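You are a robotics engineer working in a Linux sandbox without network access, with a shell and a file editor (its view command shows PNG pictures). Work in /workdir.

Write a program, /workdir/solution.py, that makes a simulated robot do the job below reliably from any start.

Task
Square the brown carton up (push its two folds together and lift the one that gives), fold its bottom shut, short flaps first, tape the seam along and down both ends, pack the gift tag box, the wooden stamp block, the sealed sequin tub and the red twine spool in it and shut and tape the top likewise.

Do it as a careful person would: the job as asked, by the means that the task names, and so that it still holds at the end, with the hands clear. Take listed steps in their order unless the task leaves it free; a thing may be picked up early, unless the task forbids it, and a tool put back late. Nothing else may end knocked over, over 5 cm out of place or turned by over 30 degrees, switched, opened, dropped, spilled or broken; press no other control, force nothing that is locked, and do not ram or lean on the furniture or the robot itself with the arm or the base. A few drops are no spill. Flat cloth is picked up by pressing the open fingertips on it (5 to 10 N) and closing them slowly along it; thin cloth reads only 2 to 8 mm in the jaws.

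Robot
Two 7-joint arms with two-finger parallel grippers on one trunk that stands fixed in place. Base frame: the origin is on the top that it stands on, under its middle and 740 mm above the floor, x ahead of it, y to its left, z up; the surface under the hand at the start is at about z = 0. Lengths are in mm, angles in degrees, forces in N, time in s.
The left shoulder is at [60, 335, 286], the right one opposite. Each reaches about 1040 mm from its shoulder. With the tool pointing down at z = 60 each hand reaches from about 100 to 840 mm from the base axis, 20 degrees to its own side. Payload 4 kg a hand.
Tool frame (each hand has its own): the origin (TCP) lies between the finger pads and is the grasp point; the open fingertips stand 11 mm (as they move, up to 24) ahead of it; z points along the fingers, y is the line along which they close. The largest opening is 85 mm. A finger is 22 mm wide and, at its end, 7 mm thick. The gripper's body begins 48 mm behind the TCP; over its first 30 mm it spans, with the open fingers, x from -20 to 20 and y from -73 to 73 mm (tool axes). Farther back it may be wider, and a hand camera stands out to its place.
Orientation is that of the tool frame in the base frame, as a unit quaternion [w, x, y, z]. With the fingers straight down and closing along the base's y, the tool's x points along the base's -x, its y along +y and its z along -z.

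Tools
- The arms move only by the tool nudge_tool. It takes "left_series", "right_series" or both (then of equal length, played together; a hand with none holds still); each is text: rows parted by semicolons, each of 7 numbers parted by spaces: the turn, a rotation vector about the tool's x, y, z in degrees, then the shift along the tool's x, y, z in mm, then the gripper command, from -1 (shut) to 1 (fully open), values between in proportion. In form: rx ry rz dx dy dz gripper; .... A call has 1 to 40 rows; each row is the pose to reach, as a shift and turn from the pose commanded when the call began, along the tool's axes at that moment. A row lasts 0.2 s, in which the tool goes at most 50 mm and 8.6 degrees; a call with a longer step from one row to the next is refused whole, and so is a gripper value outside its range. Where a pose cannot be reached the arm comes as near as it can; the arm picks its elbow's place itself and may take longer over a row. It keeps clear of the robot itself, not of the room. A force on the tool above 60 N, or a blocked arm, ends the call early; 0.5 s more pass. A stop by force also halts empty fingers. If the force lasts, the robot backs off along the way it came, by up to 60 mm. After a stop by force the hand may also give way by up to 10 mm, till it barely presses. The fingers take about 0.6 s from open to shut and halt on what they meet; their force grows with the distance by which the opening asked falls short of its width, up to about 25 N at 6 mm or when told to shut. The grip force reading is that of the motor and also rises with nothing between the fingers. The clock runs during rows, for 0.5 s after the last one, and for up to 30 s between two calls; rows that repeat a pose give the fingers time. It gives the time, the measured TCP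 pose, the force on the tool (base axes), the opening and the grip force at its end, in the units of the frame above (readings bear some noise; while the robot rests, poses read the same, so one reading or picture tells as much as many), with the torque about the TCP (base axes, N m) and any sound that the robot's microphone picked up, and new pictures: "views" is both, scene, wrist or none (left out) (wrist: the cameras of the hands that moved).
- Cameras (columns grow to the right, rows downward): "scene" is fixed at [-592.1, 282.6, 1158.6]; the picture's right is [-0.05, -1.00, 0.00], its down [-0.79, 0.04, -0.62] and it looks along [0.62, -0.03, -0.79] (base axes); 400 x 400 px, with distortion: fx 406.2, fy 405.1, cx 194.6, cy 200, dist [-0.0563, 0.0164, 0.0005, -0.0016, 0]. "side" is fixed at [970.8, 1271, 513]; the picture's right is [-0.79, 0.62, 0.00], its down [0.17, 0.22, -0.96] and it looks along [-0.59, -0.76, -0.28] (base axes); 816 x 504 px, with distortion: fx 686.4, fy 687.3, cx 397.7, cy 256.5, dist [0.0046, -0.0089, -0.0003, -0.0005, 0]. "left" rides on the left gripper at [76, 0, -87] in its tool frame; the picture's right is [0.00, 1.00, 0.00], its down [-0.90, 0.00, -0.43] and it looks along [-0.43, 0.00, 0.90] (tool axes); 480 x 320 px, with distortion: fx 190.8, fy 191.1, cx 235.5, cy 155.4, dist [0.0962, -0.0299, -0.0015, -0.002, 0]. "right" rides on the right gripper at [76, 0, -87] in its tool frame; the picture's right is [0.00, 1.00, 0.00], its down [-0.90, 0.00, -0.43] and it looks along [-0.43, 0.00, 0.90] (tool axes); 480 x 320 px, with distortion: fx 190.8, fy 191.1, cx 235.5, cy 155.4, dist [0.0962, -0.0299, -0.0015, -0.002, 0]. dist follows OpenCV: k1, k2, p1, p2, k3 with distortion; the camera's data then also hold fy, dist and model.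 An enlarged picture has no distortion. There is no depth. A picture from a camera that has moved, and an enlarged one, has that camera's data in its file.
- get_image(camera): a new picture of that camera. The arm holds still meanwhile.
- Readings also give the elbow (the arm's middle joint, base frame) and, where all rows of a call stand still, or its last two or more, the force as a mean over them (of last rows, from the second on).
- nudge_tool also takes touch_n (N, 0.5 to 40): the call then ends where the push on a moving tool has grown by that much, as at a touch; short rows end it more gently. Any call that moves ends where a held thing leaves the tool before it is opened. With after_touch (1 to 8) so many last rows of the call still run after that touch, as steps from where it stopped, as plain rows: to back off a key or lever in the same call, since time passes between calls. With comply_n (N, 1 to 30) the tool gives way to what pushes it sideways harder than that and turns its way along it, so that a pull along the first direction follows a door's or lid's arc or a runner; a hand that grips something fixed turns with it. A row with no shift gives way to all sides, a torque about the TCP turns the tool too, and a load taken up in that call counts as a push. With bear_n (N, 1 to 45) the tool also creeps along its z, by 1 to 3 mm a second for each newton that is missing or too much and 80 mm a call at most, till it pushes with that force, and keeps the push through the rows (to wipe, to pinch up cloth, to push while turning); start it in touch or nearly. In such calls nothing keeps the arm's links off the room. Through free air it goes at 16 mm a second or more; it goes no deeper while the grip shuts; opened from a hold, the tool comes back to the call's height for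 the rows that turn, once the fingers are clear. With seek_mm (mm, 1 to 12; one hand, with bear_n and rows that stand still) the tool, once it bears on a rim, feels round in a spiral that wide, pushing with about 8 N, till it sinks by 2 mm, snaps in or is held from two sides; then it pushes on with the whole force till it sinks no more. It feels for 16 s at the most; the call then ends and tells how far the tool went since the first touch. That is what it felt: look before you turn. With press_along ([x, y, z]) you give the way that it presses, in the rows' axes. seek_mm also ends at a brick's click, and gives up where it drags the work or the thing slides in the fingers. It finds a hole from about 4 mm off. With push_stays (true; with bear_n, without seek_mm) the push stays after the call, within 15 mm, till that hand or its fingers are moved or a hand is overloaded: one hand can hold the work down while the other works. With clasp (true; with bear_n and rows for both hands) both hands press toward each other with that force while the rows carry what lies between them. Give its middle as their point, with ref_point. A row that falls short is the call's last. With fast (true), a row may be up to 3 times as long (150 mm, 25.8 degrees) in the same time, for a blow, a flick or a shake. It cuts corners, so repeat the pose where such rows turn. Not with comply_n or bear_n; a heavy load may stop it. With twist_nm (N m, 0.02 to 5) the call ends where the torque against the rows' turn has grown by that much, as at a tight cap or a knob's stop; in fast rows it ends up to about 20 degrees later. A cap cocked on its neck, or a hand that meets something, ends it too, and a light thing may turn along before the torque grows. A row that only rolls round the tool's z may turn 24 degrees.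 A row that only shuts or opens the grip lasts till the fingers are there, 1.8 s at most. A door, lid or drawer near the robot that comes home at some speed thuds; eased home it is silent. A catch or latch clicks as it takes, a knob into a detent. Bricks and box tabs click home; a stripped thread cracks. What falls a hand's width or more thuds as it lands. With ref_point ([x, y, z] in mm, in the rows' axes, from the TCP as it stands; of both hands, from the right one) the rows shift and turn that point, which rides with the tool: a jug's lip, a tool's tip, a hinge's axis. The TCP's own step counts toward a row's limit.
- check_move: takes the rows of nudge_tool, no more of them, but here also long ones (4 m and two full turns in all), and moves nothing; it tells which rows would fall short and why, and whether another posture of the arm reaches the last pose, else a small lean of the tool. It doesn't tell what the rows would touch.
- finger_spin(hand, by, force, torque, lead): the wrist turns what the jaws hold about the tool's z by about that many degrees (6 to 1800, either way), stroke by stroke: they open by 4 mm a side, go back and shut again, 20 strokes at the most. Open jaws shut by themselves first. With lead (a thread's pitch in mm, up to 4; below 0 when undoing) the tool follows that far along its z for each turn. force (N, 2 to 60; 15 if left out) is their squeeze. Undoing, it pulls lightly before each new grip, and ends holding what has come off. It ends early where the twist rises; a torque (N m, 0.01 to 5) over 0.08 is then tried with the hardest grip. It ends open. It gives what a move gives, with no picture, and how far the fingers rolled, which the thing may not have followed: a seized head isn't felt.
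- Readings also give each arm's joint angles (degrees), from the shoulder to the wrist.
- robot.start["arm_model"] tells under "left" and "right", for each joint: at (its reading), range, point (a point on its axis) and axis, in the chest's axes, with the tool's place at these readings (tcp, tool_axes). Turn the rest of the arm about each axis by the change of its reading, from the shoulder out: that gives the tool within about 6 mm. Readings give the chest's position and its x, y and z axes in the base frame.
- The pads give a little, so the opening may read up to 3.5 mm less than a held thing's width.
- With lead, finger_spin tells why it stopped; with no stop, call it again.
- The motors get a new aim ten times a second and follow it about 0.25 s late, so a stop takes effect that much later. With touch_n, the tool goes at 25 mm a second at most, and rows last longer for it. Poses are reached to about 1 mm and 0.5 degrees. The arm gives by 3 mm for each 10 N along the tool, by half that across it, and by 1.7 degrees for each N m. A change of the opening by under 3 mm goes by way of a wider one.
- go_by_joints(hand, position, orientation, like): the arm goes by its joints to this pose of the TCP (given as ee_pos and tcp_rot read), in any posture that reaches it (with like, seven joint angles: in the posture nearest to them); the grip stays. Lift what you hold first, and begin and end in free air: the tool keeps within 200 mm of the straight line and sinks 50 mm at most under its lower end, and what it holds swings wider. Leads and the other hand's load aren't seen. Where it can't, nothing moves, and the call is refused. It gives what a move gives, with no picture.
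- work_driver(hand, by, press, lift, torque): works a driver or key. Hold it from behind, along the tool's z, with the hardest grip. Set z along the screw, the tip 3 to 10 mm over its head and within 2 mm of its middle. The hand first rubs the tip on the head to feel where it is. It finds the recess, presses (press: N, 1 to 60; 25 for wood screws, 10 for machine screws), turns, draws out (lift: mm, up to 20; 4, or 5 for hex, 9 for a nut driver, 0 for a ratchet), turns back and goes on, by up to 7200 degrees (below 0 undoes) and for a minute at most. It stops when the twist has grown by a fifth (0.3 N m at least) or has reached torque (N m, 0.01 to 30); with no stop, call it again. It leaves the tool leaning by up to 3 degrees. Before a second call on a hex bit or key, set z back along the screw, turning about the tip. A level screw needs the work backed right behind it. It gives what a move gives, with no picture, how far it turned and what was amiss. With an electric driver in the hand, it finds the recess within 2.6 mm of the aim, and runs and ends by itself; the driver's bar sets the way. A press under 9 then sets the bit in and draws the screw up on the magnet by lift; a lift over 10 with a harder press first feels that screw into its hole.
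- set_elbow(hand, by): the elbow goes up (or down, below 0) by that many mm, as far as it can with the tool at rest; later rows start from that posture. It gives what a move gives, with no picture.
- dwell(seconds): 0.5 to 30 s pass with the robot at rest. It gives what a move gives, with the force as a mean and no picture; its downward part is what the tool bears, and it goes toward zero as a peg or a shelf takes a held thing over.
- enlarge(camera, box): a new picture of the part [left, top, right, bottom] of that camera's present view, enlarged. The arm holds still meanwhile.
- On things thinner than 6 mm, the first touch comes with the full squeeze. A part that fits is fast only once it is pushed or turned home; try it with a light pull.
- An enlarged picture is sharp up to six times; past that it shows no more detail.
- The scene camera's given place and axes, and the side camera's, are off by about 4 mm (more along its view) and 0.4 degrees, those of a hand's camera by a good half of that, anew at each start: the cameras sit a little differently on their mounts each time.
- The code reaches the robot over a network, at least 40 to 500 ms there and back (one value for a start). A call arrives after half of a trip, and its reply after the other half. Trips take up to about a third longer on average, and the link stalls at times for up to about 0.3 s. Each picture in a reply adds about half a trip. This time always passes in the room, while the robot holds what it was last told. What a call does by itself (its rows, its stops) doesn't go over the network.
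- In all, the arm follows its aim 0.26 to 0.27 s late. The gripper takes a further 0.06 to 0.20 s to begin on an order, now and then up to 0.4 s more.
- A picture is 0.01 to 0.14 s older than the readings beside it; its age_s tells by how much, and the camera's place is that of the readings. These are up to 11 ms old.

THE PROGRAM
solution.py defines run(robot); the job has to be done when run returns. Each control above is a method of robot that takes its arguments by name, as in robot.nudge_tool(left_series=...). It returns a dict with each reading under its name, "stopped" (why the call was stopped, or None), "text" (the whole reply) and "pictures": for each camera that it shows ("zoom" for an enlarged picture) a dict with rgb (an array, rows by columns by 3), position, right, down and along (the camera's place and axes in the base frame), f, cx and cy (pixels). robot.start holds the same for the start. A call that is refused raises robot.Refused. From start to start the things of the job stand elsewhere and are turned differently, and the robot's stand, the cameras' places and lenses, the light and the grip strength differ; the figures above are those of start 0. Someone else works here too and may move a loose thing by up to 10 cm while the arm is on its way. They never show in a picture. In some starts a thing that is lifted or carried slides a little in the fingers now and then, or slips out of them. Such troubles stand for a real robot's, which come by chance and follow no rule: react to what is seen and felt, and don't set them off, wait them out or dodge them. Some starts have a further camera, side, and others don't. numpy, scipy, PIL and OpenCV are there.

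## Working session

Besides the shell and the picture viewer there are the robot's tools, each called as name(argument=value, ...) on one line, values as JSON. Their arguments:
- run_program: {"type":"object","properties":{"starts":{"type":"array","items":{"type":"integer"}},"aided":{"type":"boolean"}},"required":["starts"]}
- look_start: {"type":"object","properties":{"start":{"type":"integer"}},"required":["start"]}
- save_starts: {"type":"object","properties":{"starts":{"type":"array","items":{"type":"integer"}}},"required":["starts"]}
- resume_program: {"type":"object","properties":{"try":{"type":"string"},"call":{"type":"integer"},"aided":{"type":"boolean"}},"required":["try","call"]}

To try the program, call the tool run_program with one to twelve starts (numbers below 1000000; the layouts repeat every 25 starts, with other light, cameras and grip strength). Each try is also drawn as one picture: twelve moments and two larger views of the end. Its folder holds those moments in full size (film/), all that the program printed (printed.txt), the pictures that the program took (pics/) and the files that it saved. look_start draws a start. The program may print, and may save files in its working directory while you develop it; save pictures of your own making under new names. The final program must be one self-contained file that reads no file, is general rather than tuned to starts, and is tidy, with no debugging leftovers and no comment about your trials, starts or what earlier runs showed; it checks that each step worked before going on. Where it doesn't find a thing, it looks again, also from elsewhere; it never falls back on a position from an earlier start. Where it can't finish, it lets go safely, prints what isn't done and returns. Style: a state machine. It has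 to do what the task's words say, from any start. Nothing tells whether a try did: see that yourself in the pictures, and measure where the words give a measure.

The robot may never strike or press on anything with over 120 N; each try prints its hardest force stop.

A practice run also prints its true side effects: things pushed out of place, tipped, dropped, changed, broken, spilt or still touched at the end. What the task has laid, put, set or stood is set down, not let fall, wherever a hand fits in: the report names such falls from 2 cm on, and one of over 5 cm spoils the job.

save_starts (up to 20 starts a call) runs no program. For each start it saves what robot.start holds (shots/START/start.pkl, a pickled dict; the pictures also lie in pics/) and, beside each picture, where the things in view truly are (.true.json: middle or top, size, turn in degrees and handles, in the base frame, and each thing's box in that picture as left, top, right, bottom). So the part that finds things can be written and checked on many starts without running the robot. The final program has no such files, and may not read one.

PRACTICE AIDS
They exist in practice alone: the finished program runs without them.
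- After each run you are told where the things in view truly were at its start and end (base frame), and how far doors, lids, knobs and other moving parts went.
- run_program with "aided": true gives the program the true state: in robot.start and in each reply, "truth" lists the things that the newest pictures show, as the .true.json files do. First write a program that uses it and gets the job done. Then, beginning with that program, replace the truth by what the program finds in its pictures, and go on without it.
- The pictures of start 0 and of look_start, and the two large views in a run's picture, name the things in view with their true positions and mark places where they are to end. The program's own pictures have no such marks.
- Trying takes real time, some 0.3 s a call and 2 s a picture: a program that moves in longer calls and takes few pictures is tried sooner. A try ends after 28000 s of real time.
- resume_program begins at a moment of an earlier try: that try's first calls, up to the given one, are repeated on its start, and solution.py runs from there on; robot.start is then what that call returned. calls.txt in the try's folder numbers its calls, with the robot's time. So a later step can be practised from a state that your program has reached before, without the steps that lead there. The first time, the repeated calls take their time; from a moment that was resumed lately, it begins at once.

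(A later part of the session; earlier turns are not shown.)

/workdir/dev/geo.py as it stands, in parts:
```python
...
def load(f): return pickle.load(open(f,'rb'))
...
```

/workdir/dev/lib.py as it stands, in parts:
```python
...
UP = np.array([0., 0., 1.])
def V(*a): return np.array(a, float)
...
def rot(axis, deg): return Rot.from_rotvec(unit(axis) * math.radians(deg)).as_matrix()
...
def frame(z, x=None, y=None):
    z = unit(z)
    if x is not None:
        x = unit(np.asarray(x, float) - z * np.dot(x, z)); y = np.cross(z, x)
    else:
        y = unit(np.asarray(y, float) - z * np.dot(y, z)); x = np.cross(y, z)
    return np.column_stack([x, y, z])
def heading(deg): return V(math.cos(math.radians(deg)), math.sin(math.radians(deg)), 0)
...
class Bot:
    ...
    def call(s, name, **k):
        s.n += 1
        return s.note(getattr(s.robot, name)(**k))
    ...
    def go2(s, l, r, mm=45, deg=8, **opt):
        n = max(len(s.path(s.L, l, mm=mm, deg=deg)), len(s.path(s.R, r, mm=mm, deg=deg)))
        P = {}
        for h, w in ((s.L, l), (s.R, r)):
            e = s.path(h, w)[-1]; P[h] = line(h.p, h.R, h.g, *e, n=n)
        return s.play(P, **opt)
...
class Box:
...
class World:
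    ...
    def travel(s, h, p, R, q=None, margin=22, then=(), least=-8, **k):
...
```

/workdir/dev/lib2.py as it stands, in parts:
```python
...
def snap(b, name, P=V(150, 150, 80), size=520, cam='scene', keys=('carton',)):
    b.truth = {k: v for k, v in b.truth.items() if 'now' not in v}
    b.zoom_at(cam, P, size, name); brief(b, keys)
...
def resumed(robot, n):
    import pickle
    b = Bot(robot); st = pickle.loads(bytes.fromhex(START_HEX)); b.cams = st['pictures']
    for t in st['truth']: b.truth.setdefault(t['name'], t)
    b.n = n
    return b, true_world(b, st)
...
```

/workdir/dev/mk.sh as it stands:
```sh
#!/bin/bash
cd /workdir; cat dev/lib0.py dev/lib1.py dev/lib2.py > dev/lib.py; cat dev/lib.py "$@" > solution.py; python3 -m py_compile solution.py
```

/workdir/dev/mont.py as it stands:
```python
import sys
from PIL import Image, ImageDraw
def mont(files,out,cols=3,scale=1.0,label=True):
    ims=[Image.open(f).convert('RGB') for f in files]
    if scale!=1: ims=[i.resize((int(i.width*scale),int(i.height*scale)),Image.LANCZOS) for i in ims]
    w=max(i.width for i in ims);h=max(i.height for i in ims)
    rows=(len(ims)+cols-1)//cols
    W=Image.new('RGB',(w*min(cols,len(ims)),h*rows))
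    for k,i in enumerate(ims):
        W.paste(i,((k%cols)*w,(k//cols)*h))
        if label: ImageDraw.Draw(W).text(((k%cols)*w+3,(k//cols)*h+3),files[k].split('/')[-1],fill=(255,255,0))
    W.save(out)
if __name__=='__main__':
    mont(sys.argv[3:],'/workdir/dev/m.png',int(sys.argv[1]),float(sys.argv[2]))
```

```bash
cd /workdir; cat dev/lib1.py; cat dev/mock.py; cat dev/e2.py
```

```text
class Chain:
    """One arm's kinematics; every method takes a batch of postures."""
    def __init__(s, start, name):
        m = start['arm_model'][name]; c = V(*start['chest position'])
        s.q0 = V(*m['at']); s.lim = np.array(m['range']); s.pt = np.array(m['point']) + c
        s.ax = np.array([unit(a) for a in m['axis']]); s.tcp = V(*m['tcp']) + c
        U, _, W = np.linalg.svd(np.array(m['tool_axes']).T); s.R0 = U @ W
        s.K = np.array([[[0, -a[2], a[1]], [a[2], 0, -a[0]], [-a[1], a[0], 0]] for a in s.ax]); s.K2 = s.K @ s.K
        s.pedestal = Rod(s.pt[0] * [1, 1, 0], s.pt[0] * [1, 1, 0] + UP * 230, 52, 'pedestal')
    def fk(s, q):
        th = np.radians(np.atleast_2d(q) - s.q0)[..., None, None]; Rs = np.eye(3) + np.sin(th) * s.K + (1 - np.cos(th)) * s.K2
        n = len(Rs); R = np.broadcast_to(np.eye(3), (n, 3, 3)); t = np.zeros((n, 3)); P = np.empty((n, 7, 3)); A = np.empty((n, 7, 3))
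        for i in range(7):
            P[:, i] = R @ s.pt[i] + t; A[:, i] = R @ s.ax[i]
            R = R @ Rs[:, i]; t = P[:, i] - R @ s.pt[i]
        return R @ s.tcp + t, R @ s.R0, P, A
    def ik(s, p, R, q, iters=12, limited=False):
        q = np.atleast_2d(q).copy()
        for _ in range(iters):
            p1, R1, P, A = s.fk(q)
            e = np.c_[(p - p1) / 300, Rot.from_matrix(R @ R1.transpose(0, 2, 1)).as_rotvec()]
            ok = np.abs(e).max(1) < 3e-3
            if ok.all(): break
            J = np.concatenate([np.cross(A, p1[:, None] - P) / 300, A], 2)
            d = np.degrees(J @ np.linalg.solve(J.transpose(0, 2, 1) @ J + 1e-3 * np.eye(6), e[..., None]))[..., 0]
            q += d * np.minimum(1, 30 / np.maximum(np.abs(d).max(1, keepdims=True), 1e-9))
        return q, ok
    def room(s, q): return np.minimum(q - s.lim[:, 0], s.lim[:, 1] - q).min(-1)
    def solutions(s, p, R, n=48):
        q, ok = s.ik(p, R, np.random.default_rng(0).uniform(s.lim[:, 0], s.lim[:, 1], (n, 7)) * .8, 22)
        q = q[ok]
        def flip(q, i):
            f = q.copy(); f[:, i] += 180; f[:, i + 1] *= -1; f[:, i + 2] += 180; return f
        q = np.where(q[:, 3:4] < 0, flip(q, 2), q)
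        q = np.r_[q, flip(q, 0)]; q = np.r_[q, flip(q, 4)]
        q = (q + 180) % 360 - 180; q = q[s.room(q) > 2]
        return s.ik(p, R, q, 4)[0] if len(q) else q
    def balls(s, q, tool):
        p, R, P, A = s.fk(q)
        return np.concatenate([ARM_MIX @ P + ARM_SIDE @ A, tool[:, :3] @ R.transpose(0, 2, 1) + p[:, None]], 1), np.r_[ARM_RADII, tool[:, 3]]
    def gaps(s, q, tool, obstacles):
        B, r = s.balls(q, tool)
        G = [o.dist(B) - r + (1e3 * (np.arange(len(r)) < 2)) for o in obstacles]
        own = np.full(B.shape[:2], 1e3); own[:, 15:] = s.pedestal.dist(B[:, 15:]) - r[15:]
        own[:, 18:] = np.minimum(own[:, 18:], (np.linalg.norm(B[:, 18:, None] - B[:, None, :7], axis=-1) - r[:7]).min(-1) - r[18:])
        return np.array(G + [own])
    def clearance(s, q, tool, obstacles): return s.gaps(q, tool, obstacles).min((0, 2))
    def why(s, q, tool, obstacles):
        G = s.gaps(q, tool, obstacles)[:, 0]; o, k = np.unravel_index(G.argmin(), G.shape)
        return '%.0f %s ball %d' % (G.min(), ([x.name for x in obstacles] + ['own'])[o], k)
_ARM = [(1, 3, 0, 1, 32, 52), (1, 3, 0, 1, -32, 52), (1, 3, .2, 1, 22, 46), (1, 3, .2, 1, -22, 46), (1, 3, .38, 1, 0, 50), (1, 3, .52, 1, 0, 46), (1, 3, .66, 1, 0, 50),
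        (1, 3, .82, 3, 20, 44), (1, 3, .82, 3, -20, 44), (1, 3, 1, 3, 30, 50), (1, 3, 1, 3, -30, 50), (3, 5, .25, 3, 18, 42), (3, 5, .25, 3, -18, 42),
        (3, 5, .45, 3, 0, 42), (3, 5, .62, 3, 0, 40), (3, 5, .8, 5, 0, 50), (3, 5, 1, 5, 27, 42), (3, 5, 1, 5, -27, 42), (5, 6, .35, 5, 0, 52), (5, 6, .7, 5, 0, 40)]
ARM_MIX = np.array([np.eye(7)[a] * (1 - t) + np.eye(7)[b] * t for a, b, t, j, off, r in _ARM])
ARM_SIDE = np.array([np.eye(7)[j] * off for a, b, t, j, off, r in _ARM]); ARM_RADII = V(*[a[5] for a in _ARM])
HAND_BALLS = np.array([[0, 0, -140, 42], [0, 0, -100, 40], [0, 0, -70, 24], [76, 0, -92, 24], [45, 0, -110, 18], [-42, 0, -100, 22],
                       [58, 30, -160, 22], [58, -30, -160, 22]], float)
def tip_reach(width): return 24 - 13 * (width / 85) ** 2
def hand_balls(width):
    w = width / 2; tip = tip_reach(width)
    B = [[0, s * y, z, r] for s in (1, -1) for y, z, r in ((w + 4, tip - 9, 9), (w + 6, tip - 28, 12), (w * .7 + 20, tip - 55, 20), (w * .4 + 28, -80, 22))]
    return np.r_[HAND_BALLS, B]
class Box:
    def __init__(s, centre, half, R=np.eye(3), name=''):
        s.c = np.asarray(centre, float); s.h = np.asarray(half, float); s.R = R; s.name = name
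    def dist(s, P):
        d = np.abs((P - s.c) @ s.R) - s.h; e = np.maximum(d, 0)
        return np.sqrt((e * e).sum(-1)) + np.minimum(d.max(-1), 0)
class Rod:
    def __init__(s, a, b, r, name=''):
        s.a = np.asarray(a, float); s.d = np.asarray(b, float) - s.a; s.r = r; s.name = name
    def dist(s, P):
        P = P - s.a; e = P - np.clip(P @ s.d / max(s.d @ s.d, 1e-9), 0, 1)[..., None] * s.d
        return np.sqrt((e * e).sum(-1)) - s.r
class Balls:
    def __init__(s, B, r, name=''): s.B = B; s.r = r; s.name = name
    def dist(s, P): return (np.sqrt(np.maximum((P * P).sum(-1)[..., None] - 2 * P @ s.B.T + (s.B * s.B).sum(-1), 0)) - s.r).min(-1)
MAST = [Rod([-12, 0, 110], [-159, 0, 729], 24, 'mast'), Rod([-159, 0, 760], [-120, 0, 870], 75, 'head'),
        Box([-15, 0, 105], [92, 28, 20], name='bracket'), Rod([0, 0, 0], [0, 0, 50], 48, 'foot')]
def room(origin, yaw):
    """origin: the table's front right corner; yaw: heading along its front edge toward the left end"""
    a = heading(yaw); b = heading(yaw - 90); R = np.column_stack([a, -b, UP])
    def box(u0, u1, v0, v1, z0, z1, n): return Box(origin + a * (u0 + u1) / 2 + b * (v0 + v1) / 2 + UP * (z0 + z1) / 2, [(u1 - u0) / 2, (v1 - v0) / 2, (z1 - z0) / 2], R, n)
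    return [box(0, 2400, 0, 800, -200, 0, 'table'), box(-1000, 3000, 775, 1200, -800, 2000, 'wall'), box(-500, 5, -2000, 1000, -800, 2000, 'endwall'),
            box(0, 1330, 525, 800, 730, 1100, 'shelf')]
def leaflet(c, yaw):
    a = heading(yaw); n = heading(yaw + 90)      # n: from its foot toward its back
    c = V(c[0], c[1], 0); foot = c - n * 96; top = c + n * 92 + UP * 265; e = unit(top - foot)
    return [Box((foot + top) / 2, [210, np.linalg.norm(top - foot) / 2, 4], np.column_stack([a, e, np.cross(a, e)]), 'leaflet'),
            Box(c + n * 40 + UP * 60, [200, 56, 60], np.column_stack([a, n, UP]), 'leaflet')]
def rrt(q0, q1, free, lim, seed=0, tries=600):
    rng = np.random.default_rng(seed)
    def reach(a, b):
        n = int(np.abs(b - a).max() / 3) + 1; t = np.arange(1, n + 1) / n; ok = free(a + (b - a) * t[:, None])
        return 1. if ok.all() else max(0., t[ok.argmin()] - 2 / n)
    if reach(q0, q1) == 1: return [q0, q1]
    trees = [([q0], [-1]), ([q1], [-1])]
    def grow(tr, q, most):
        i = int(np.linalg.norm(np.array(tr[0]) - q, axis=1).argmin()); a = tr[0][i]; q = a + (q - a) * min(1, most / np.linalg.norm(q - a))
        t = reach(a, q)
        if t > 0: tr[0].append(a + (q - a) * t); tr[1].append(i)
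        return t
    def trace(tr):
        i = len(tr[0]) - 1; out = []
        while i >= 0: out.append(tr[0][i]); i = tr[1][i]
        return out
    for k in range(tries):
        a, b = trees[k % 2], trees[1 - k % 2]
        q = rng.uniform(lim[:, 0], lim[:, 1]) if k % 8 < 2 else np.clip(q0 + (q1 - q0) * rng.uniform() + rng.normal(0, 30, 7), lim[:, 0], lim[:, 1])
        if grow(a, q, 60) > 0 and grow(b, a[0][-1], 1e3) == 1:
            path = trace(trees[0])[::-1] + trace(trees[1])[1:]
            for _ in range(60):
                if len(path) < 3: break
                i, j = sorted(rng.choice(len(path) - 1, 2, replace=False)); s, t = rng.uniform(size=2)
                x = path[i] + (path[i + 1] - path[i]) * s; y = path[j] + (path[j + 1] - path[j]) * t
                if rng.uniform() < .5:
                    if reach(x, y) == 1: path = path[:i + 1] + [x, y] + path[j + 1:]
                else:
                    m = int(rng.integers(1, len(path) - 1)); z = (path[m] + (path[m - 1] + path[m + 1]) / 2) / 2
                    if reach(path[m - 1], z) == 1 and reach(z, path[m + 1]) == 1: path[m] = z
            out = [path[0]]; i = 0
            while i < len(path) - 1:
                i = next(j for j in range(len(path) - 1, i, -1) if j == i + 1 or reach(path[i], path[j]) == 1); out.append(path[i])
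            return out
    return None
def dense(poses, mm=45, deg=15):
    out = [poses[0][:2]]
    for a, b in zip(poses, poses[1:]): out += [r[:2] for r in line(a[0], a[1], 0, b[0], b[1], 0, mm, deg)]
    return out
class World:
    def __init__(s, b, start=None):
        s.b = b; st = start or b.robot.start
        s.ch = {n: Chain(st, n) for n in ('left', 'right')}; s.fixed = list(MAST); s.loose = {}; s.held = {'left': np.zeros((0, 4)), 'right': np.zeros((0, 4))}
    def tool(s, h, width=None): return np.r_[hand_balls(h.width if width is None else width), s.held[h.name]]
    def obstacles(s, h, other=True, skip=()):
        o = s.b.R if h is s.b.L else s.b.L; ch = s.ch[o.name]; B, r = ch.balls(o.q, s.tool(o))
        return [x for x in s.fixed + [x for v in s.loose.values() for x in v] + [ch.pedestal] + [Balls(B[0], r, 'other arm')] * other if x.name not in skip]
    def posture(s, h, poses, width=None, skip=('table',), other=True, tool=None, verbose=True, near=.08):
        """the posture at poses[0] from which the arm follows all poses with the most room"""
        ch = s.ch[h.name]; obs = s.obstacles(h, other, skip); tool = s.tool(h, width) if tool is None else tool; poses = dense(poses)
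        q = ch.solutions(*poses[0]); here, ok = ch.ik(*poses[0], h.q, 20)
        q0 = q = np.r_[q, here[ok]]; score = np.full(len(q), 60.); worst = q.copy()
        for k, (p, R) in enumerate(poses):
            if not len(q): break
            q, ok = ch.ik(p, R, q, 5)
            m = np.where(ok, np.minimum(ch.clearance(q, tool, obs), ch.room(q) * 4), -500); worst[m < score] = q[m < score]; score = np.minimum(score, m)
            keep = score > -100; q, q0, score, worst = q[keep], q0[keep], score[keep], worst[keep]
        order = np.argsort(near * np.linalg.norm(q0 - h.q, axis=1) - score)
        if verbose and len(q): i = order[0]; print('posture', h.name, np.round(q0[i]), 'score %.0f' % score[i], ch.why(worst[i], tool, obs), 'joint room %.0f' % ch.room(worst[i]))
        return [(q0[i], score[i]) for i in order]
    def travel(s, h, p, R, q=None, margin=22, then=(), least=-8, **k):
        ch = s.ch[h.name]; obs = s.obstacles(h); tool = s.tool(h); path = None; tried = []
        for q, score in ([(q, 60)] if q is not None else s.posture(h, [(p, R), *then], **k)):
            if score < least or any(np.abs(q - t).max() < 40 for t in tried) or (h is s.b.R and q[1] > 0 and s.low_roof): continue
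            tried.append(q)
            m = min(margin, ch.clearance(np.array([h.q, q]), tool, obs).min() - 1)
            path = rrt(h.q, q, lambda q: (ch.clearance(q, tool, obs) > m) & (ch.fk(q)[0][:, 2] < 650), ch.lim * .97, tries=400)
            if path or len(tried) > 5: break
        if not path: raise RuntimeError('no way %s' % tried)
        for a, e in zip(path, path[1:]):
            n = int(np.abs(e - a).max() / 50) + 1
            for k in range(1, n + 1):
                w = a + (e - a) * k / n; pp, RR = (p, R) if (e is path[-1] and k == n) else [x[0] for x in ch.fk(w)[:2]]
                r = s.b.jump(h, pp, RR, like=w, quiet=True)
                if r is None or np.abs(h.q - w).max() > 6: print('   wanted', np.round(w), 'got', np.round(h.q))
        print('#%d t%.0f travelled' % (s.b.n, s.b.last['t']), h.name, h.mp, np.round(h.q), 'margin %.0f score %.0f' % (m, score))
        h.p, h.R = p.copy(), R.copy()
        return True
def true_world(b, start=None):
    w = World(b, start); T = b.truth
    fam_b = T['order tray']['centre'][1] < 300
    w.fixed += room(V(-58, -820, 0), 90) if fam_b else room(V(-675, -175, 0) / 2 ** .5, 45)
    w.low_roof = not fam_b
    t = T['carton leaflet']; w.loose['leaflet'] = leaflet(t['centre'], t['yaw'])
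    t = T['order tray']; w.loose['tray'] = [Box(V(*t['centre'][:2], 32), [100, 140, 32], rot(UP, t['yaw']), 'tray')]
    return w
import sys, json, glob, pickle, time
sys.path.insert(0,'/workdir')
import numpy as np
class Mock:
    """kinematic stand-in for offline planning checks"""
    class Refused(Exception): pass
    def __init__(s, i, S):
        s.S=S; s.start=pickle.load(open(f'/workdir/shots/{i}/start.pkl','rb'))
        T={}
        for f in glob.glob(f'/workdir/shots/{i}/pics/*.true.json'):
            for t in json.load(open(f))['things']: T[t['name']]=t
        s.start['truth']=list(T.values()); s.ch={n:S.Chain(s.start,n) for n in('left','right')}
        s.q={n:np.array(s.start[n+'_joint angles'],float) for n in s.ch}; s.w={n:85. for n in s.ch}; s.t=0
    def reply(s,**k):
        r=dict(t=s.t,stopped=None,text='',pictures={},**k)
        for n in s.ch:
            p,R,P,A=s.ch[n].fk(s.q[n])
            r.update({n+'_ee_pos':p[0].tolist(),n+'_tcp_rot':s.S.R_to_quat(R[0]),n+'_contact_force':[0,0,0],n+'_ft_torque':[0,0,0],n+'_width':s.w[n],n+'_finger_force':0,n+'_joint angles':s.q[n].tolist(),n+'_elbow':P[0,3].tolist()})
        return r
    def nudge_tool(s,**k):
        for n in s.ch:
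            if n+'_series' in k:
                p0,R0=[x[0] for x in s.ch[n].fk(s.q[n])[:2]]
                rows=k[n+'_series'].split(';')
                for row in rows:
                    v=np.array(row.split(),float)
                    q,ok=s.ch[n].ik(p0+R0@v[3:6],R0@s.S.Rot.from_rotvec(np.radians(v[:3])).as_matrix(),s.q[n]); s.q[n]=q[0]; s.w[n]=(v[6]+1)*42.5
        s.t+=.2*len(rows)+.7
        return s.reply()
    def go_by_joints(s,hand,position,orientation,like=None):
        s.q[hand]=s.ch[hand].ik(np.array(position),s.S.quat_to_R(orientation),np.array(like))[0][0]; s.t+=2
        return s.reply()
    def dwell(s,seconds): return s.reply()
    def get_image(s,camera):
        r=s.reply(); r['pictures']={camera:s.start['pictures'][camera]}; return r
    def enlarge(s,camera,box):
        r=s.reply(); r['pictures']={'zoom':s.start['pictures'][camera]}; return r
if __name__=='__main__':
    import os, solution as S
    os.chdir('/tmp'); t=time.time(); S.run(Mock(int(sys.argv[1]),S)); print('cpu',time.time()-t)
def run(robot):
    b = Bot(robot); w=true_world(b); L,R_=b.L,b.R
    c,yaw,ex=carton(b)
    P=c+ex*60+heading(yaw+90)*30; R=down(yaw+180)
    D=xy(388,-5)-c
    w.travel(R_,P+UP*150,R,then=[(P+UP*20,R),(P+D+UP*20,R),(P+D+UP*80,R),(c+D+ex*285+UP*80,R),(c+D+ex*280+UP*25,R)],width=43)
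    b.go(R_, P+UP*35)
    b.go(R_, P+UP*10, touch_n=8)
    b.play({R_:[(R_.p,R_.R,1)]*4},bear_n=10); z=R_.p[2]
    b.play({R_:b.path(R_,(P+D+UP*z,R),mm=15,deg=4)},bear_n=10)
    snap(b,'a1')
    b.go(R_, R_.p+UP*60)
    c,yaw,ex=carton(b); print(uv(c))
    b.go(R_, c+ex*280+UP*80, down(yaw+180),0)
    b.go(R_, c+ex*280+UP*24)
    Rl=down(yaw+180); b.go(L,g=0)
    w.travel(L,c-ex*128+UP*150,Rl,then=[(c-ex*128+UP*20,Rl)])
    b.go(L,c-ex*128+UP*24)
    b.go(R_, R_.p-ex*30, touch_n=4)
    snap(b,'a2')
    P=V(200,280,80)
    for n in (12,20,28,36):
        b.play({R_:[(R_.p,R_.R,0)]*3},bear_n=n,press_along=(R_.R.T@-ex).tolist()); print('   L',L.mp,L.F)
        snap(b,'p%d'%n,P)
```

View /workdir/start0/pics/000_side.png

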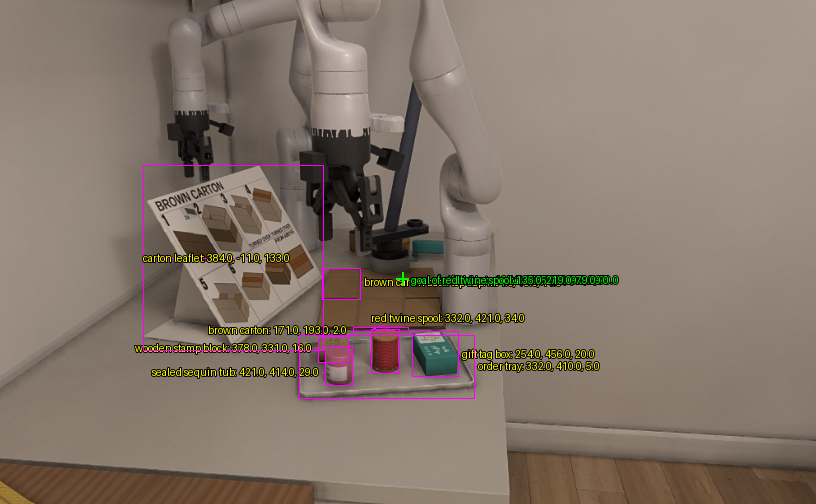

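```bash
cd /workdir; ls runs/024_start13 runs/024_start13/* | head -60; cat runs/024_start13/printed.txt | tail -40; cat dev/e3.py; cat dev/e1.py | head -40; ls pics | head
```

```text
runs/024_start13/calls.txt
runs/024_start13/film.png
runs/024_start13/p110_40.pkl
runs/024_start13/p110_40.png
runs/024_start13/p115_58.pkl
runs/024_start13/p115_58.png
runs/024_start13/p130_65.pkl
runs/024_start13/p130_65.png
runs/024_start13/p45_12.pkl
runs/024_start13/p45_12.png
runs/024_start13/p70_32.pkl
runs/024_start13/p70_32.png
runs/024_start13/p90_0.pkl
runs/024_start13/p90_0.png
runs/024_start13/p95_15.pkl
runs/024_start13/p95_15.png
runs/024_start13/p95_48.pkl
runs/024_start13/p95_48.png
runs/024_start13/printed.txt
runs/024_start13/r1.pkl
runs/024_start13/r1.png
runs/024_start13/r3.pkl
runs/024_start13/r3.png
runs/024_start13/solution.py

runs/024_start13:
calls.txt
film
film.png
p110_40.pkl
p110_40.png
p115_58.pkl
p115_58.png
p130_65.pkl
p130_65.png
p45_12.pkl
p45_12.png
p70_32.pkl
p70_32.png
p90_0.pkl
p90_0.png
p95_15.pkl
p95_15.png
p95_48.pkl
p95_48.png
pics
printed.txt
r1.pkl
r1.png
r3.pkl
r3.png
solution.py

runs/024_start13/film:
00_55s.png
01_60s.png
02_60s.png
03_67s.png
04_67s.png
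05_72s.png
[367.1 389.2  25. ] [364.7 386.9  26.4] [108.5 121.3 101.9] [111.5 119.5 101.9]
#37 t57 l [359.8 382.2  73.4] err 2.7/0.5 F [14.9 18.1  4.1] w 42.5 q [ -2  24   9 134  -7  21 -30]  
#37 t57 r [110.8 118.8 101.3] err 4.1/0.8 F [-17.  -21.6  15.2] w 42.5 q [ -74  -40 -140   99  -31   55   -6]  
    brown carton [278, 298, 26] yaw -134 tilt 13, left wall=46.2, right wall=46.1
#39 t60 l [338.1 361.6 144.4] err 6.1/1.5 F [6.5 9.3 5.5] w 42.5 q [ -2  13   9 128  -6  42 -32]  
#39 t60 r [122.  131.8 111.1] err 7.9/0.9 F [-5.7 -5.9  5.4] w 41.9 q [ -75  -40 -139   98  -31   55   -5]  
    brown carton [266, 286, 63] yaw -133 tilt 34, left wall=79.6, right wall=79.5
#41 t64 l [311.6 333.5 188.9] err 8.6/2.1 F [ 2.1  1.8 -0.5] w 42.5 q [ -4  10   8 122 -11  60 -29]  
#41 t64 r [131.  138.4 127.5] err 4.0/1.3 F [-3.  -1.7  1.6] w 41.6 q [ -75  -39 -138   95  -30   58   -6]  
    brown carton [253, 271, 86] yaw -133 tilt 50, left wall=101.9, right wall=101.9
#43 t66 l [298.8 319.8 209.1] err 2.5/0.2 F [ 6.   4.6 -7. ] w 42.2 q [ -4   8   8 121 -12  66 -29]  
#43 t66 r [145.3 153.8 150.9] err 8.3/4.2 F [-6.1 -7.4 13.8] w 41.6 q [ -76  -38 -137   93  -28   58   -7]  
    brown carton [250, 268, 96] yaw -133 tilt 60, left wall=120.2, right wall=120.2
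#45 t69 l [288.4 307.9 221.6] err 9.8/1.2 F [15.  18.1 -9.6] w 42.2 q [ -2   5   7 122 -11  67 -32]  
#45 t69 r [153.1 161.8 156.7] err 4.0/4.7 F [-14.8 -16.9   8.2] w 41.6 q [ -76  -38 -137   91  -28   59   -7]  
    brown carton [243, 260, 105] yaw -133 tilt 63, left wall=135.1, right wall=135
#47 t72 l [332.7 355.  165.2] err 1.5/0.7 F [0.5 0.  0.5] w 42.4 q [ -8  18  10 118 -13  60 -21]  
#47 t72 r [167.  174.5 157.9] err 4.3/0.5 F [-0.5 -0.5  0.2] w 41.6 q [ -81  -42 -138   83  -29   67   -6]  
    brown carton [264, 283, 75] yaw -133 tilt 42, left wall=113, right wall=113
#49 t76 l [363.3 386.   79.2] err 2.4/0.7 F [0.8 0.4 0.6] w 42.0 q [-13  32   9 117 -17  49 -13]  
#49 t76 r [180.5 191.3 166.3] err 0.6/0.5 F [-0.3 -1.5  1.4] w 42.1 q [ -83  -44 -138   77  -29   71   -6]  
    brown carton [273, 292, 2] yaw -133 tilt 0, left wall=86.9, right wall=86.9
#51 t78 l [371.8 395.2  33.3] err 10.0/2.3 F [ 2.7  8.5 23.9] w 43.8 q [-15  40   8 114 -18  45 -10]  
#51 t78 r [194.9 207.2 168.1] err 4.7/0.7 F [-6.4 -7.   3. ] w 42.1 q [ -87  -46 -140   72  -29   74   -6]  
    brown carton [275, 294, 2] yaw -133 tilt 0, left wall=92.2, right wall=92.2
#53 t81 l [377.4 400.5  29.9] err 4.0/0.7 F [-2.7 -2.3  6.6] w 43.8 q [-15  40   8 114 -18  44 -10]  
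#53 t81 r [170.9 181.1 168.1] err 0.1/0.4 F [0.  0.6 0.2] w 41.8 q [ -82  -42 -138   80  -29   70   -6]  
    brown carton [275, 294, 2] yaw -133 tilt 0, left wall=83, right wall=83
#55 t83 r [156.5 165.5 208.4] err 1.4/0.4 F [-0.3  0.  -0.2] w 41.8 q [ -80  -37 -137   81  -26   73   -8]  
    brown carton [275, 294, 2] yaw -133 tilt 0, left wall=83, right wall=83
def run(robot):
    b,w=resumed(robot,110); L,R_=b.L,b.R; L.g=-1; R_.g=0
    g=gun_grip(45,50,1)
    s=heading(227); C=V(275,294,0); ey=heading(-43)
    T=lambda a,z,l: tool_at(gun_at(C+s*a+UP*z,s,l),g)
    b.go(L,*T(235,22,-30),mm=10,deg=3); b.go(L,*T(276,32,-30),mm=10); b.go(L,*T(276,8,-30),touch_n=8); z=(L.p-T(276,0,-30)[0])[2]; print('z',z)
    b.go(L,*T(276,z-1,-30)); b.zoom_at('side',C+s*260+UP*20,120,'a0')
    b.go(L,*T(296,z+20,-20),mm=5);  b.zoom_at('side',C+s*260+UP*20,150,'a1')
    T=lambda a,z,l: tool_at(gun_at(C+s*a+UP*z,s,l),g)
    b.go(L,*T(200,60,0)); b.go(L,*T(200,15,0),touch_n=8); b.go(L,*T(130,19,0),mm=6);  b.zoom_at('side',C+s*160+UP*20,150,'a2')
def run(robot):
    b = Bot(robot); w=true_world(b)
    N=V(-20,-175,29)
    b.go(b.L, V(400,400,380))
    for az,d,tilt,T in [(-45,260,0,V(-170,-90,29))]:
        p,R = cam_pose(T, d, az, tilt)
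        w.travel(b.L,p,R)
        b.pic('left','g1')
        b.zoom_at('left',V(-134,-77,29),240,'g2')
        b.zoom_at('left',N,110,'g3')
    b.go(b.R, V(330,-250,320)); b.go(b.R, V(250,-200,330))
    k=4
    for az,d,tilt in [(135,200,10),(170,200,45),(-135,220,45)]:
        p,R = cam_pose(N, d, az, tilt)
        if w.travel(b.R,p,R):
            b.zoom_at('right',N,110,'g%d'%k); k+=1
```

```bash
cd /workdir; for d in runs/*; do echo $d $(ls $d | grep png | tr '\n' ' '); done | head -20; cat runs/024_start13/solution.py | sed -n '/^def run/,$p'; cat runs/022_start13/solution.py | sed -n '/^def run/,$p'
```

```text
runs/002_start1
runs/004_start6 carton.png film.png gun.png leaf.png leaf1.png leaf2.png leaf3.png leaf4.png
runs/005_start3 c1.png c2.png film.png g1.png s1.png s2.png
runs/006_start3 film.png w1.png
runs/007_start3 film.png g1.png w2.png w3.png w4.png
runs/008_start3 film.png g2.png
runs/009_start0 film.png g_scene.png g_side.png
runs/009_start11 film.png g_scene.png g_side.png
runs/009_start4 film.png g_scene.png g_side.png
runs/010_start3 film.png g0.png g1.png g2.png g3.png g4.png g5.png
runs/011_start3 film.png g1.png g2.png g3.png
runs/012_start3 film.png
runs/013_start3 film.png
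runs/014_start3 a1.png a2.png film.png
runs/015_start3 a1.png film.png
runs/016_start10 film.png
runs/017_start10 a1.png a2.png film.png
runs/018_start10 a1.png a2.png a3.png film.png
runs/019_start10 a13.png a20.png a8.png film.png
runs/020_start13 film.png
def run(robot):
    b,w=resumed(robot,36); L,R_=b.L,b.R; L.g=R_.g=0
    ex=heading(-134); P=V(200,230,150)
    H=V(281,300,3)+ex*110
    cs=lambda a:(math.cos(math.radians(a)),math.sin(math.radians(a)))
    def at(th,al):
        c,s=cs(al); l=H+220*(-c*ex+s*UP)-ex*14+UP*22
        c,s=cs(th-al); r=H+150*(c*ex+s*UP)+ex*14+UP*15
        return l,r
    l,r=at(34,0); print(l,L.p,r,R_.p); ey=np.cross(UP,ex); ol=ey*((L.p-l)@ey); orr=ey*((R_.p-r)@ey)
    RL,RR=L.R.copy(),R_.R.copy(); state=[34,0,0]
    def arc(th,al,tilt=0,sq=2):
        n=int(max(abs(th-state[0]),abs(al-state[1]),abs(tilt-state[2]))/3)+1; rl=[];rr=[]
        for k in range(1,n+1):
            t,a,ti=np.array(state)+(V(th,al,tilt)-state)*k/n; l,r=at(t,a); Q=rot(ey,-ti)
            rl.append((l-UP*18+Q@UP*18+ol+ex*sq,Q@RL,0)); rr.append((r+orr-ex*sq,RR,0))
        b.play({L:rl,R_:rr}); state[:]=th,al,tilt; snap(b,'p%d_%d'%(th,al),P,600)
    arc(45,12,0,5); arc(70,32,5,3); arc(95,48,15); arc(115,58,20); arc(130,65,20); arc(110,40,20); arc(95,15,20); arc(90,0,20)
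    b.go2((L.p-ex*15+UP*5,),(R_.p+ex*40,),mm=5); snap(b,'r1',P,600)
    b.go(R_,R_.p+ex*20+UP*40); b.call('dwell',seconds=10); snap(b,'r3',P,600)
def run(robot):
    b,w=resumed(robot,26); L,R_=b.L,b.R; L.g=R_.g=0
    ex=heading(-133); P=V(200,230,80)
    for k,n in enumerate((30,30,30,30,30)):
        b.play({R_:b.path(R_,(R_.p+UP*15,),mm=4)},bear_n=n,press_along=(R_.R.T@-ex).tolist()); print('   L',L.mp,L.F)
        snap(b,'p%d'%k,P)
```

```bash
cd /workdir; python3 dev/mont.py 2 0.9 runs/004_start6/leaf1.png runs/004_start6/leaf2.png runs/004_start6/leaf3.png runs/004_start6/leaf4.png; python3 -c "
from PIL import Image; print(Image.open('dev/m.png').size)"; cat shots/13/pics/000_scene.true.json | python3 -c "
import json,sys
for t in json.load(sys.stdin)['things']: print({k:v for k,v in t.items() if k!='box'})"
```

```text
(720, 720)
{'name': 'brown carton', 'centre': [113.0, 198.0, 2.0], 'size': [220.0, 101.0, 4.0], 'yaw': -135.0, 'tilt': 0, 'foot_top_z': [0.0, 4.0]}
{'name': 'gift tag box', 'centre': [307.0, 579.0, 20.0], 'size': [110.0, 54.0, 32.0], 'yaw': 48.0, 'tilt': 0, 'foot_top_z': [4.0, 36.0]}
{'name': 'brown carton inside', 'top': [82.0, 230.0, 79.0], 'size': [208.0, 138.0], 'yaw': -135.0}
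{'name': 'wooden stamp block', 'centre': [396.0, 427.0, 16.0], 'size': [52.0, 52.0, 24.0], 'yaw': 41.0, 'tilt': 0, 'foot_top_z': [4.0, 28.0]}
{'name': 'sealed sequin tub', 'centre': [458.0, 497.0, 29.0], 'size': [44.0, 44.0, 50.0], 'yaw': 45.0, 'tilt': 0, 'foot_top_z': [4.0, 54.0]}
{'name': 'red twine spool', 'centre': [375.0, 526.0, 34.0], 'size': [45.0, 45.0, 60.0], 'yaw': -135.0, 'tilt': 0, 'foot_top_z': [4.0, 64.0]}
{'name': 'carton leaflet', 'centre': [325.0, -14.0, 133.0], 'size': [420.0, 193.0, 265.0], 'yaw': -135.0, 'tilt': 0, 'foot_top_z': [0.0, 265.0]}
{'name': 'order tray', 'centre': [371.0, 515.0, 5.0], 'size': [200.0, 280.0, 10.0], 'yaw': 45.0, 'tilt': 0, 'foot_top_z': [0.0, 10.0]}
```

View /workdir/dev/m.png

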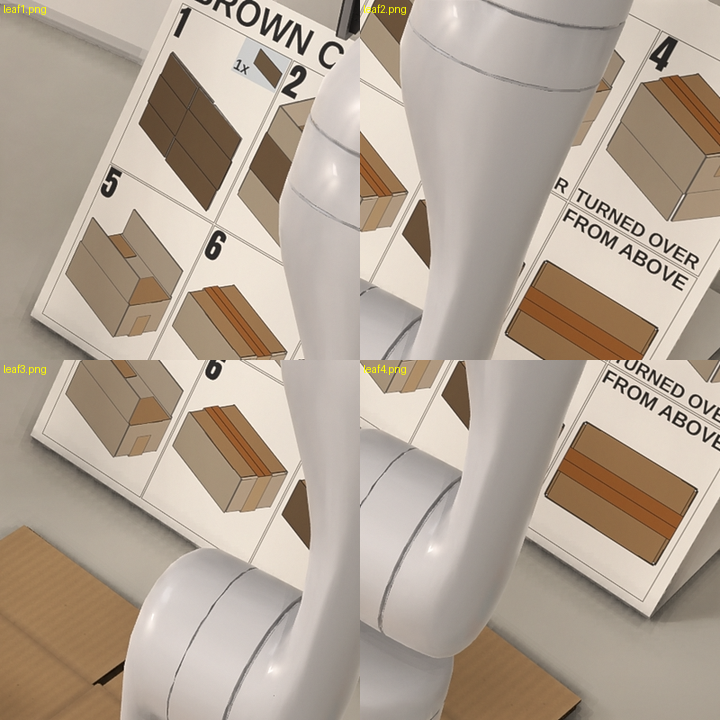

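```bash
cd /workdir; tail -1 runs/024_start13/calls.txt; cat >> dev/lib2.py <<'EOF'
def pitched(out, beta, spin=0):
    """fingers down, the hand leaning by beta toward out, its camera on that side, then spun about its own axis"""
    a = math.radians(beta); return frame(-UP * math.cos(a) - out * math.sin(a), x=out) @ rot(UP, spin)
def tip_pose(P, R, out=None, reach=24):
    """TCP so that the shut fingertips' end touches the plane through P with normal out (or has its middle at P)"""
    p = P - R[:, 2] * reach
    if out is not None: p = p + out * (abs(R[:, 0] @ out) * 11 + abs(R[:, 1] @ out) * 7)
    return p, R
EOF
cat > dev/e3.py <<'EOF'
def run(robot):
    b,w=resumed(robot,57); L,R_=b.L,b.R; L.g=R_.g=0
    C=V(275,294,0); ex=heading(-133); ey=heading(-43)
    b.go2((L.p-ex*5+UP*200,None,-1),(R_.p+ex*30+UP*60,None,-1))
    w.loose['carton']=[Box(C+UP*75+ex*9,[120,126,77],np.column_stack([ex,ey,UP]),'carton')]
    P=C-ey*38+UP*75+ex*9
    Rl,Rr=pitched(-ex,35),pitched(ex,35)
    pl=tip_pose(P-ex*112,Rl,-ex)[0]; pr=tip_pose(P+ex*112,Rr,ex)[0]
    w.travel(R_,pr+ex*25+UP*130,Rr,then=[(pr+ex*20,Rr),(pr+UP*130+ey*50,Rr)],skip=('table','carton'))
    w.travel(L,pl-ex*25+UP*130,Rl,then=[(pl-ex*20,Rl),(pl+UP*130+ey*50,Rl)],skip=('table','carton'))
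    b.go2((pl-ex*15,),(pr+ex*15,))
    snap(b,'a0',C+UP*100,600,'side')
    b.go2((pl+ex*2,),(pr-ex*2,),mm=4)
    b.call('dwell',seconds=1); print(L.F,R_.F)
    for k,(dv,dz) in enumerate([(10,30),(20,60),(30,90),(40,120)]):
        D=ey*dv+UP*dz
        b.go2((pl+ex*2+D,),(pr-ex*2+D,),mm=8); snap(b,'a%d'%(k+1),C+UP*100,600,'side')
EOF
dev/mk.sh dev/hex_start.py dev/e3.py
```

```text
57 94.0 s enlarge
```

resume_program(try="024_start13", call=57, aided=true)

```text
start 13: the program ran to its end; ended at 125 s after 17 calls; force stops 0; side effects: order box right is still touched; order box left is still touched; picture: runs/032_start13/film.png
truly, at the start (base frame, mm): brown carton middle [113.0, 198.0, 2.0], turned -135.0 degrees; gift tag box middle [307.0, 579.0, 20.0], turned 48.0 degrees; brown carton inside top [82.0, 230.0, 79.0], turned -135.0 degrees; wooden stamp block middle [396.0, 427.0, 16.0], turned 41.0 degrees; sealed sequin tub middle [458.0, 497.0, 29.0], turned 45.0 degrees; red twine spool middle [375.0, 526.0, 34.0], turned -135.0 degrees; carton leaflet middle [325.0, -14.0, 133.0], turned -135.0 degrees; order tray middle [371.0, 515.0, 5.0], turned 45.0 degrees
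truly, at the end (base frame, mm): brown carton middle [279.0, 291.0, 112.0], turned -133.0 degrees; gift tag box middle [322.0, 585.0, 20.0], turned 53.0 degrees; brown carton inside top [272.0, 298.0, 200.0], turned -133.0 degrees; wooden stamp block middle [421.0, 440.0, 16.0], turned 45.0 degrees; sealed sequin tub middle [478.0, 514.0, 29.0], turned 49.0 degrees; red twine spool middle [393.0, 538.0, 34.0], turned -130.0 degrees; brown carton left bottom flap middle [315.0, 399.0, 216.0], turned to 0.0 degrees (shut 90.0, open 0.0); brown carton right bottom flap middle [162.0, 235.0, 216.0], turned to 0.1 degrees (shut 90.0, open 0.0); brown carton left wall middle [372.0, 346.0, 182.0], turned to 83.3 degrees (shut 90.0, open 0.0); brown carton right wall middle [219.0, 182.0, 181.0], turned to 83.3 degrees (shut 90.0, open 0.0); brown carton left top flap middle [429.0, 293.0, 148.0], turned to 0.0 degrees (shut 90.0, open 0.0); brown carton right top flap middle [276.0, 129.0, 147.0], turned to -0.0 degrees (shut 90.0, open 0.0); brown carton back wall middle [312.0, 237.0, 251.0], turned to 96.7 degrees (shut 90.0, open 0.0); brown carton back bottom flap middle [253.0, 292.0, 287.0], turned to 0.0 degrees (shut 90.0, open 0.0); brown carton front bottom flap middle [219.0, 347.0, 148.0], turned to 0.2 degrees (shut 90.0, open 0.0); brown carton back top flap middle [372.0, 182.0, 215.0], turned to 0.4 degrees (shut 90.0, open 0.0)
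truly, parts that move: brown carton left wall turns from 90 (shut) to 0 (open) degrees: 83 at the start, 83 to 83.5 on the way, 83.3 at the end; brown carton left top flap turns from 90 (shut) to 0 (open) degrees: 0 at the start, 0 to 0 on the way, 0 at the end; brown carton left bottom flap turns from 90 (shut) to 0 (open) degrees: 0 at the start, 0 to 0 on the way, 0 at the end; brown carton right wall turns from 90 (shut) to 0 (open) degrees: 83 at the start, 83 to 83.5 on the way, 83.3 at the end; brown carton right top flap turns from 90 (shut) to 0 (open) degrees: -0 at the start, -0 to -0 on the way, -0 at the end; brown carton right bottom flap turns from 90 (shut) to 0 (open) degrees: 0.1 at the start, 0.1 to 0.1 on the way, 0.1 at the end; brown carton back wall turns from 90 (shut) to 0 (open) degrees: 97 at the start, 96.5 to 97 on the way, 96.7 at the end; brown carton front top flap turns from 90 (shut) to 0 (open) degrees: 0.1 at the start, 0.1 to 0.1 on the way, 0.1 at the end
2  19  12 102 -11  76 -19]  
#58 t96 r [135.8 145.1 268.6] err 1.8/0.1 F [-0.8  0.2  0.1] w 0.1 q [ -75  -32 -134   79  -23   80  -12]  
posture right [ 56.  37. -63. 106.  77.  65.  75.] score 24 24 mast ball 16 joint room 32
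#61 t108 travelled right [132.  196.5 224.9] [ -71.  -23. -160.  107.   34.   30.  109.] margin 22 score 3
posture left [-21.  30.  13.  94. -14.  92.  -9.] score 14 14 tray ball 32 joint room 43
#62 t110 travelled left [349.9 430.7 224.9] [-21.  30.  12.  94. -14.  92.  -9.] margin 22 score 14
#63 t111 l [343.  422.5  94.8] err 0.5/0.3 F [0.5 0.  0.4] w 0.3 q [-22  41  11 103 -16  72  -4]  right hand out of reach, approached as far as the arm can: row 3 (row 3: the arm would meet the robot's body; short by 20.0 mm and 0.0 degrees)
#63 t111 r [137.7 201.4 114.3] err 19.8/0.2 F [-0.1  1.2 -0.6] w 0.1 q [ -66  -37 -149  113   38   11   98]  right hand out of reach, approached as far as the arm can: row 3 (row 3: the arm would meet the robot's body; short by 20.0 mm and 0.0 degrees)
    brown carton [275, 294, 2] yaw -133 tilt 0, left wall=83, right wall=83
#65 t114 l [334.6 413.6  94.7] err 4.3/0.4 F [4.5 4.2 0.9] w 0.3 q [-21  40  11 106 -17  70  -5]  
#65 t114 r [148.1 215.3  95.6] err 2.8/0.2 F [-4.9 -5.4  3.5] w 0.1 q [ -71  -40 -154  111   48   10   88]  
[4.7 4.9 0. ] [-4.4 -5.4  3.7]
#67 t117 l [341.3 406.4 125.3] err 3.7/0.5 F [4.3 4.9 0. ] w 0.3 q [-20  37  11 104 -16  74  -7]  
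#67 t117 r [155. 208. 123.] err 3.6/0.3 F [-4.5 -4.7 -0.8] w 0.1 q [ -74  -35 -157  111   48   14   92]  
    brown carton [272, 298, 25] yaw -133 tilt 10, left wall=83.4, right wall=83.3
#69 t120 l [348.5 399.9 154.7] err 3.8/0.5 F [ 4.5  6.  -0.9] w 0.3 q [-19  34  11 102 -16  78  -9]  
#69 t120 r [162.5 201.2 153.7] err 3.1/0.3 F [-4.8 -4.1 -0.7] w 0.1 q [ -78  -30 -162  111   46   18   97]  
    brown carton [272, 299, 53] yaw -133 tilt 17, left wall=83.3, right wall=83.3
#71 t122 l [356.1 392.4 185.6] err 3.6/0.5 F [ 5.4  5.5 -0.5] w 0.3 q [-18  31  11 100 -16  83 -12]  
#71 t122 r [170.6 193.7 184. ] err 2.9/0.4 F [-4.6 -5.3 -0.3] w 0.1 q [ -76  -26 -159  111   36   21  109]  
    brown carton [275, 295, 83] yaw -133 tilt 21, left wall=83.3, right wall=83.3
#73 t124 l [363.1 386.2 214.2] err 3.8/0.4 F [ 4.   4.  -0.5] w 0.3 q [-17  29  11  97 -16  88 -14]  
#73 t124 r [177.3 187.  214.4] err 3.2/0.4 F [-4.3 -4.9 -0.9] w 0.1 q [ -75  -23 -156  110   29   24  118]  
    brown carton [279, 291, 112] yaw -133 tilt 24, left wall=83.3, right wall=83.3
```

```bash
cd /workdir; tail -1 runs/032_start13/calls.txt; python3 dev/mont.py 3 0.55 runs/032_start13/a0.png runs/032_start13/a2.png runs/032_start13/a4.png
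```

```text
74 124.6 s enlarge
```

View /workdir/dev/m.png

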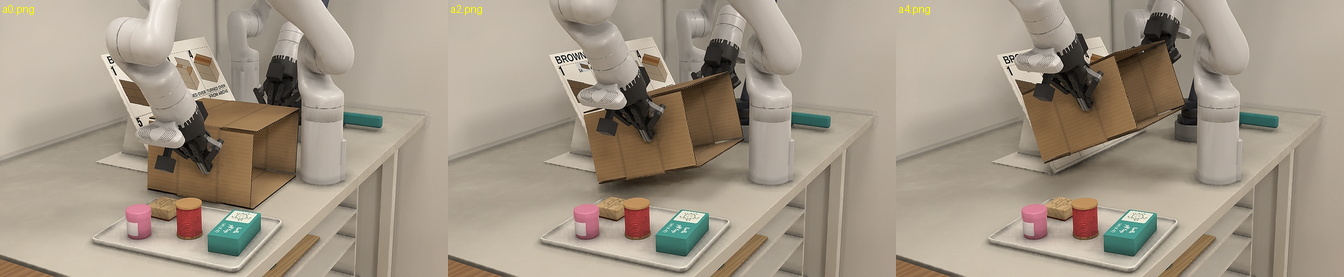

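```bash
cd /workdir; cat > dev/e3.py <<'EOF'
def run(robot):
    b,w=resumed(robot,74); L,R_=b.L,b.R; L.g=R_.g=-1
    C=V(275,294,0); ex=heading(-133); ey=heading(-43)
    L.p=L.p+ex*3; R_.p=R_.p-ex*3
    snap(b,'a0',C+UP*150,600,'side')
    for k in range(3):
        b.go2((None,L.R@rot(UP,-20)),(None,R_.R@rot(UP,20)),deg=5); snap(b,'a%d'%(k+1),C+UP*150,600,'side')
    for k in range(3):
        b.go2((L.p-ex*.8,),(R_.p+ex*.8,),deg=5); b.call('dwell',seconds=2); print(L.F,R_.F); snap(b,'b%d'%(k+1),C+UP*150,600,'side')
EOF
dev/mk.sh dev/hex_start.py dev/e3.py
```

```text
(no output)
```

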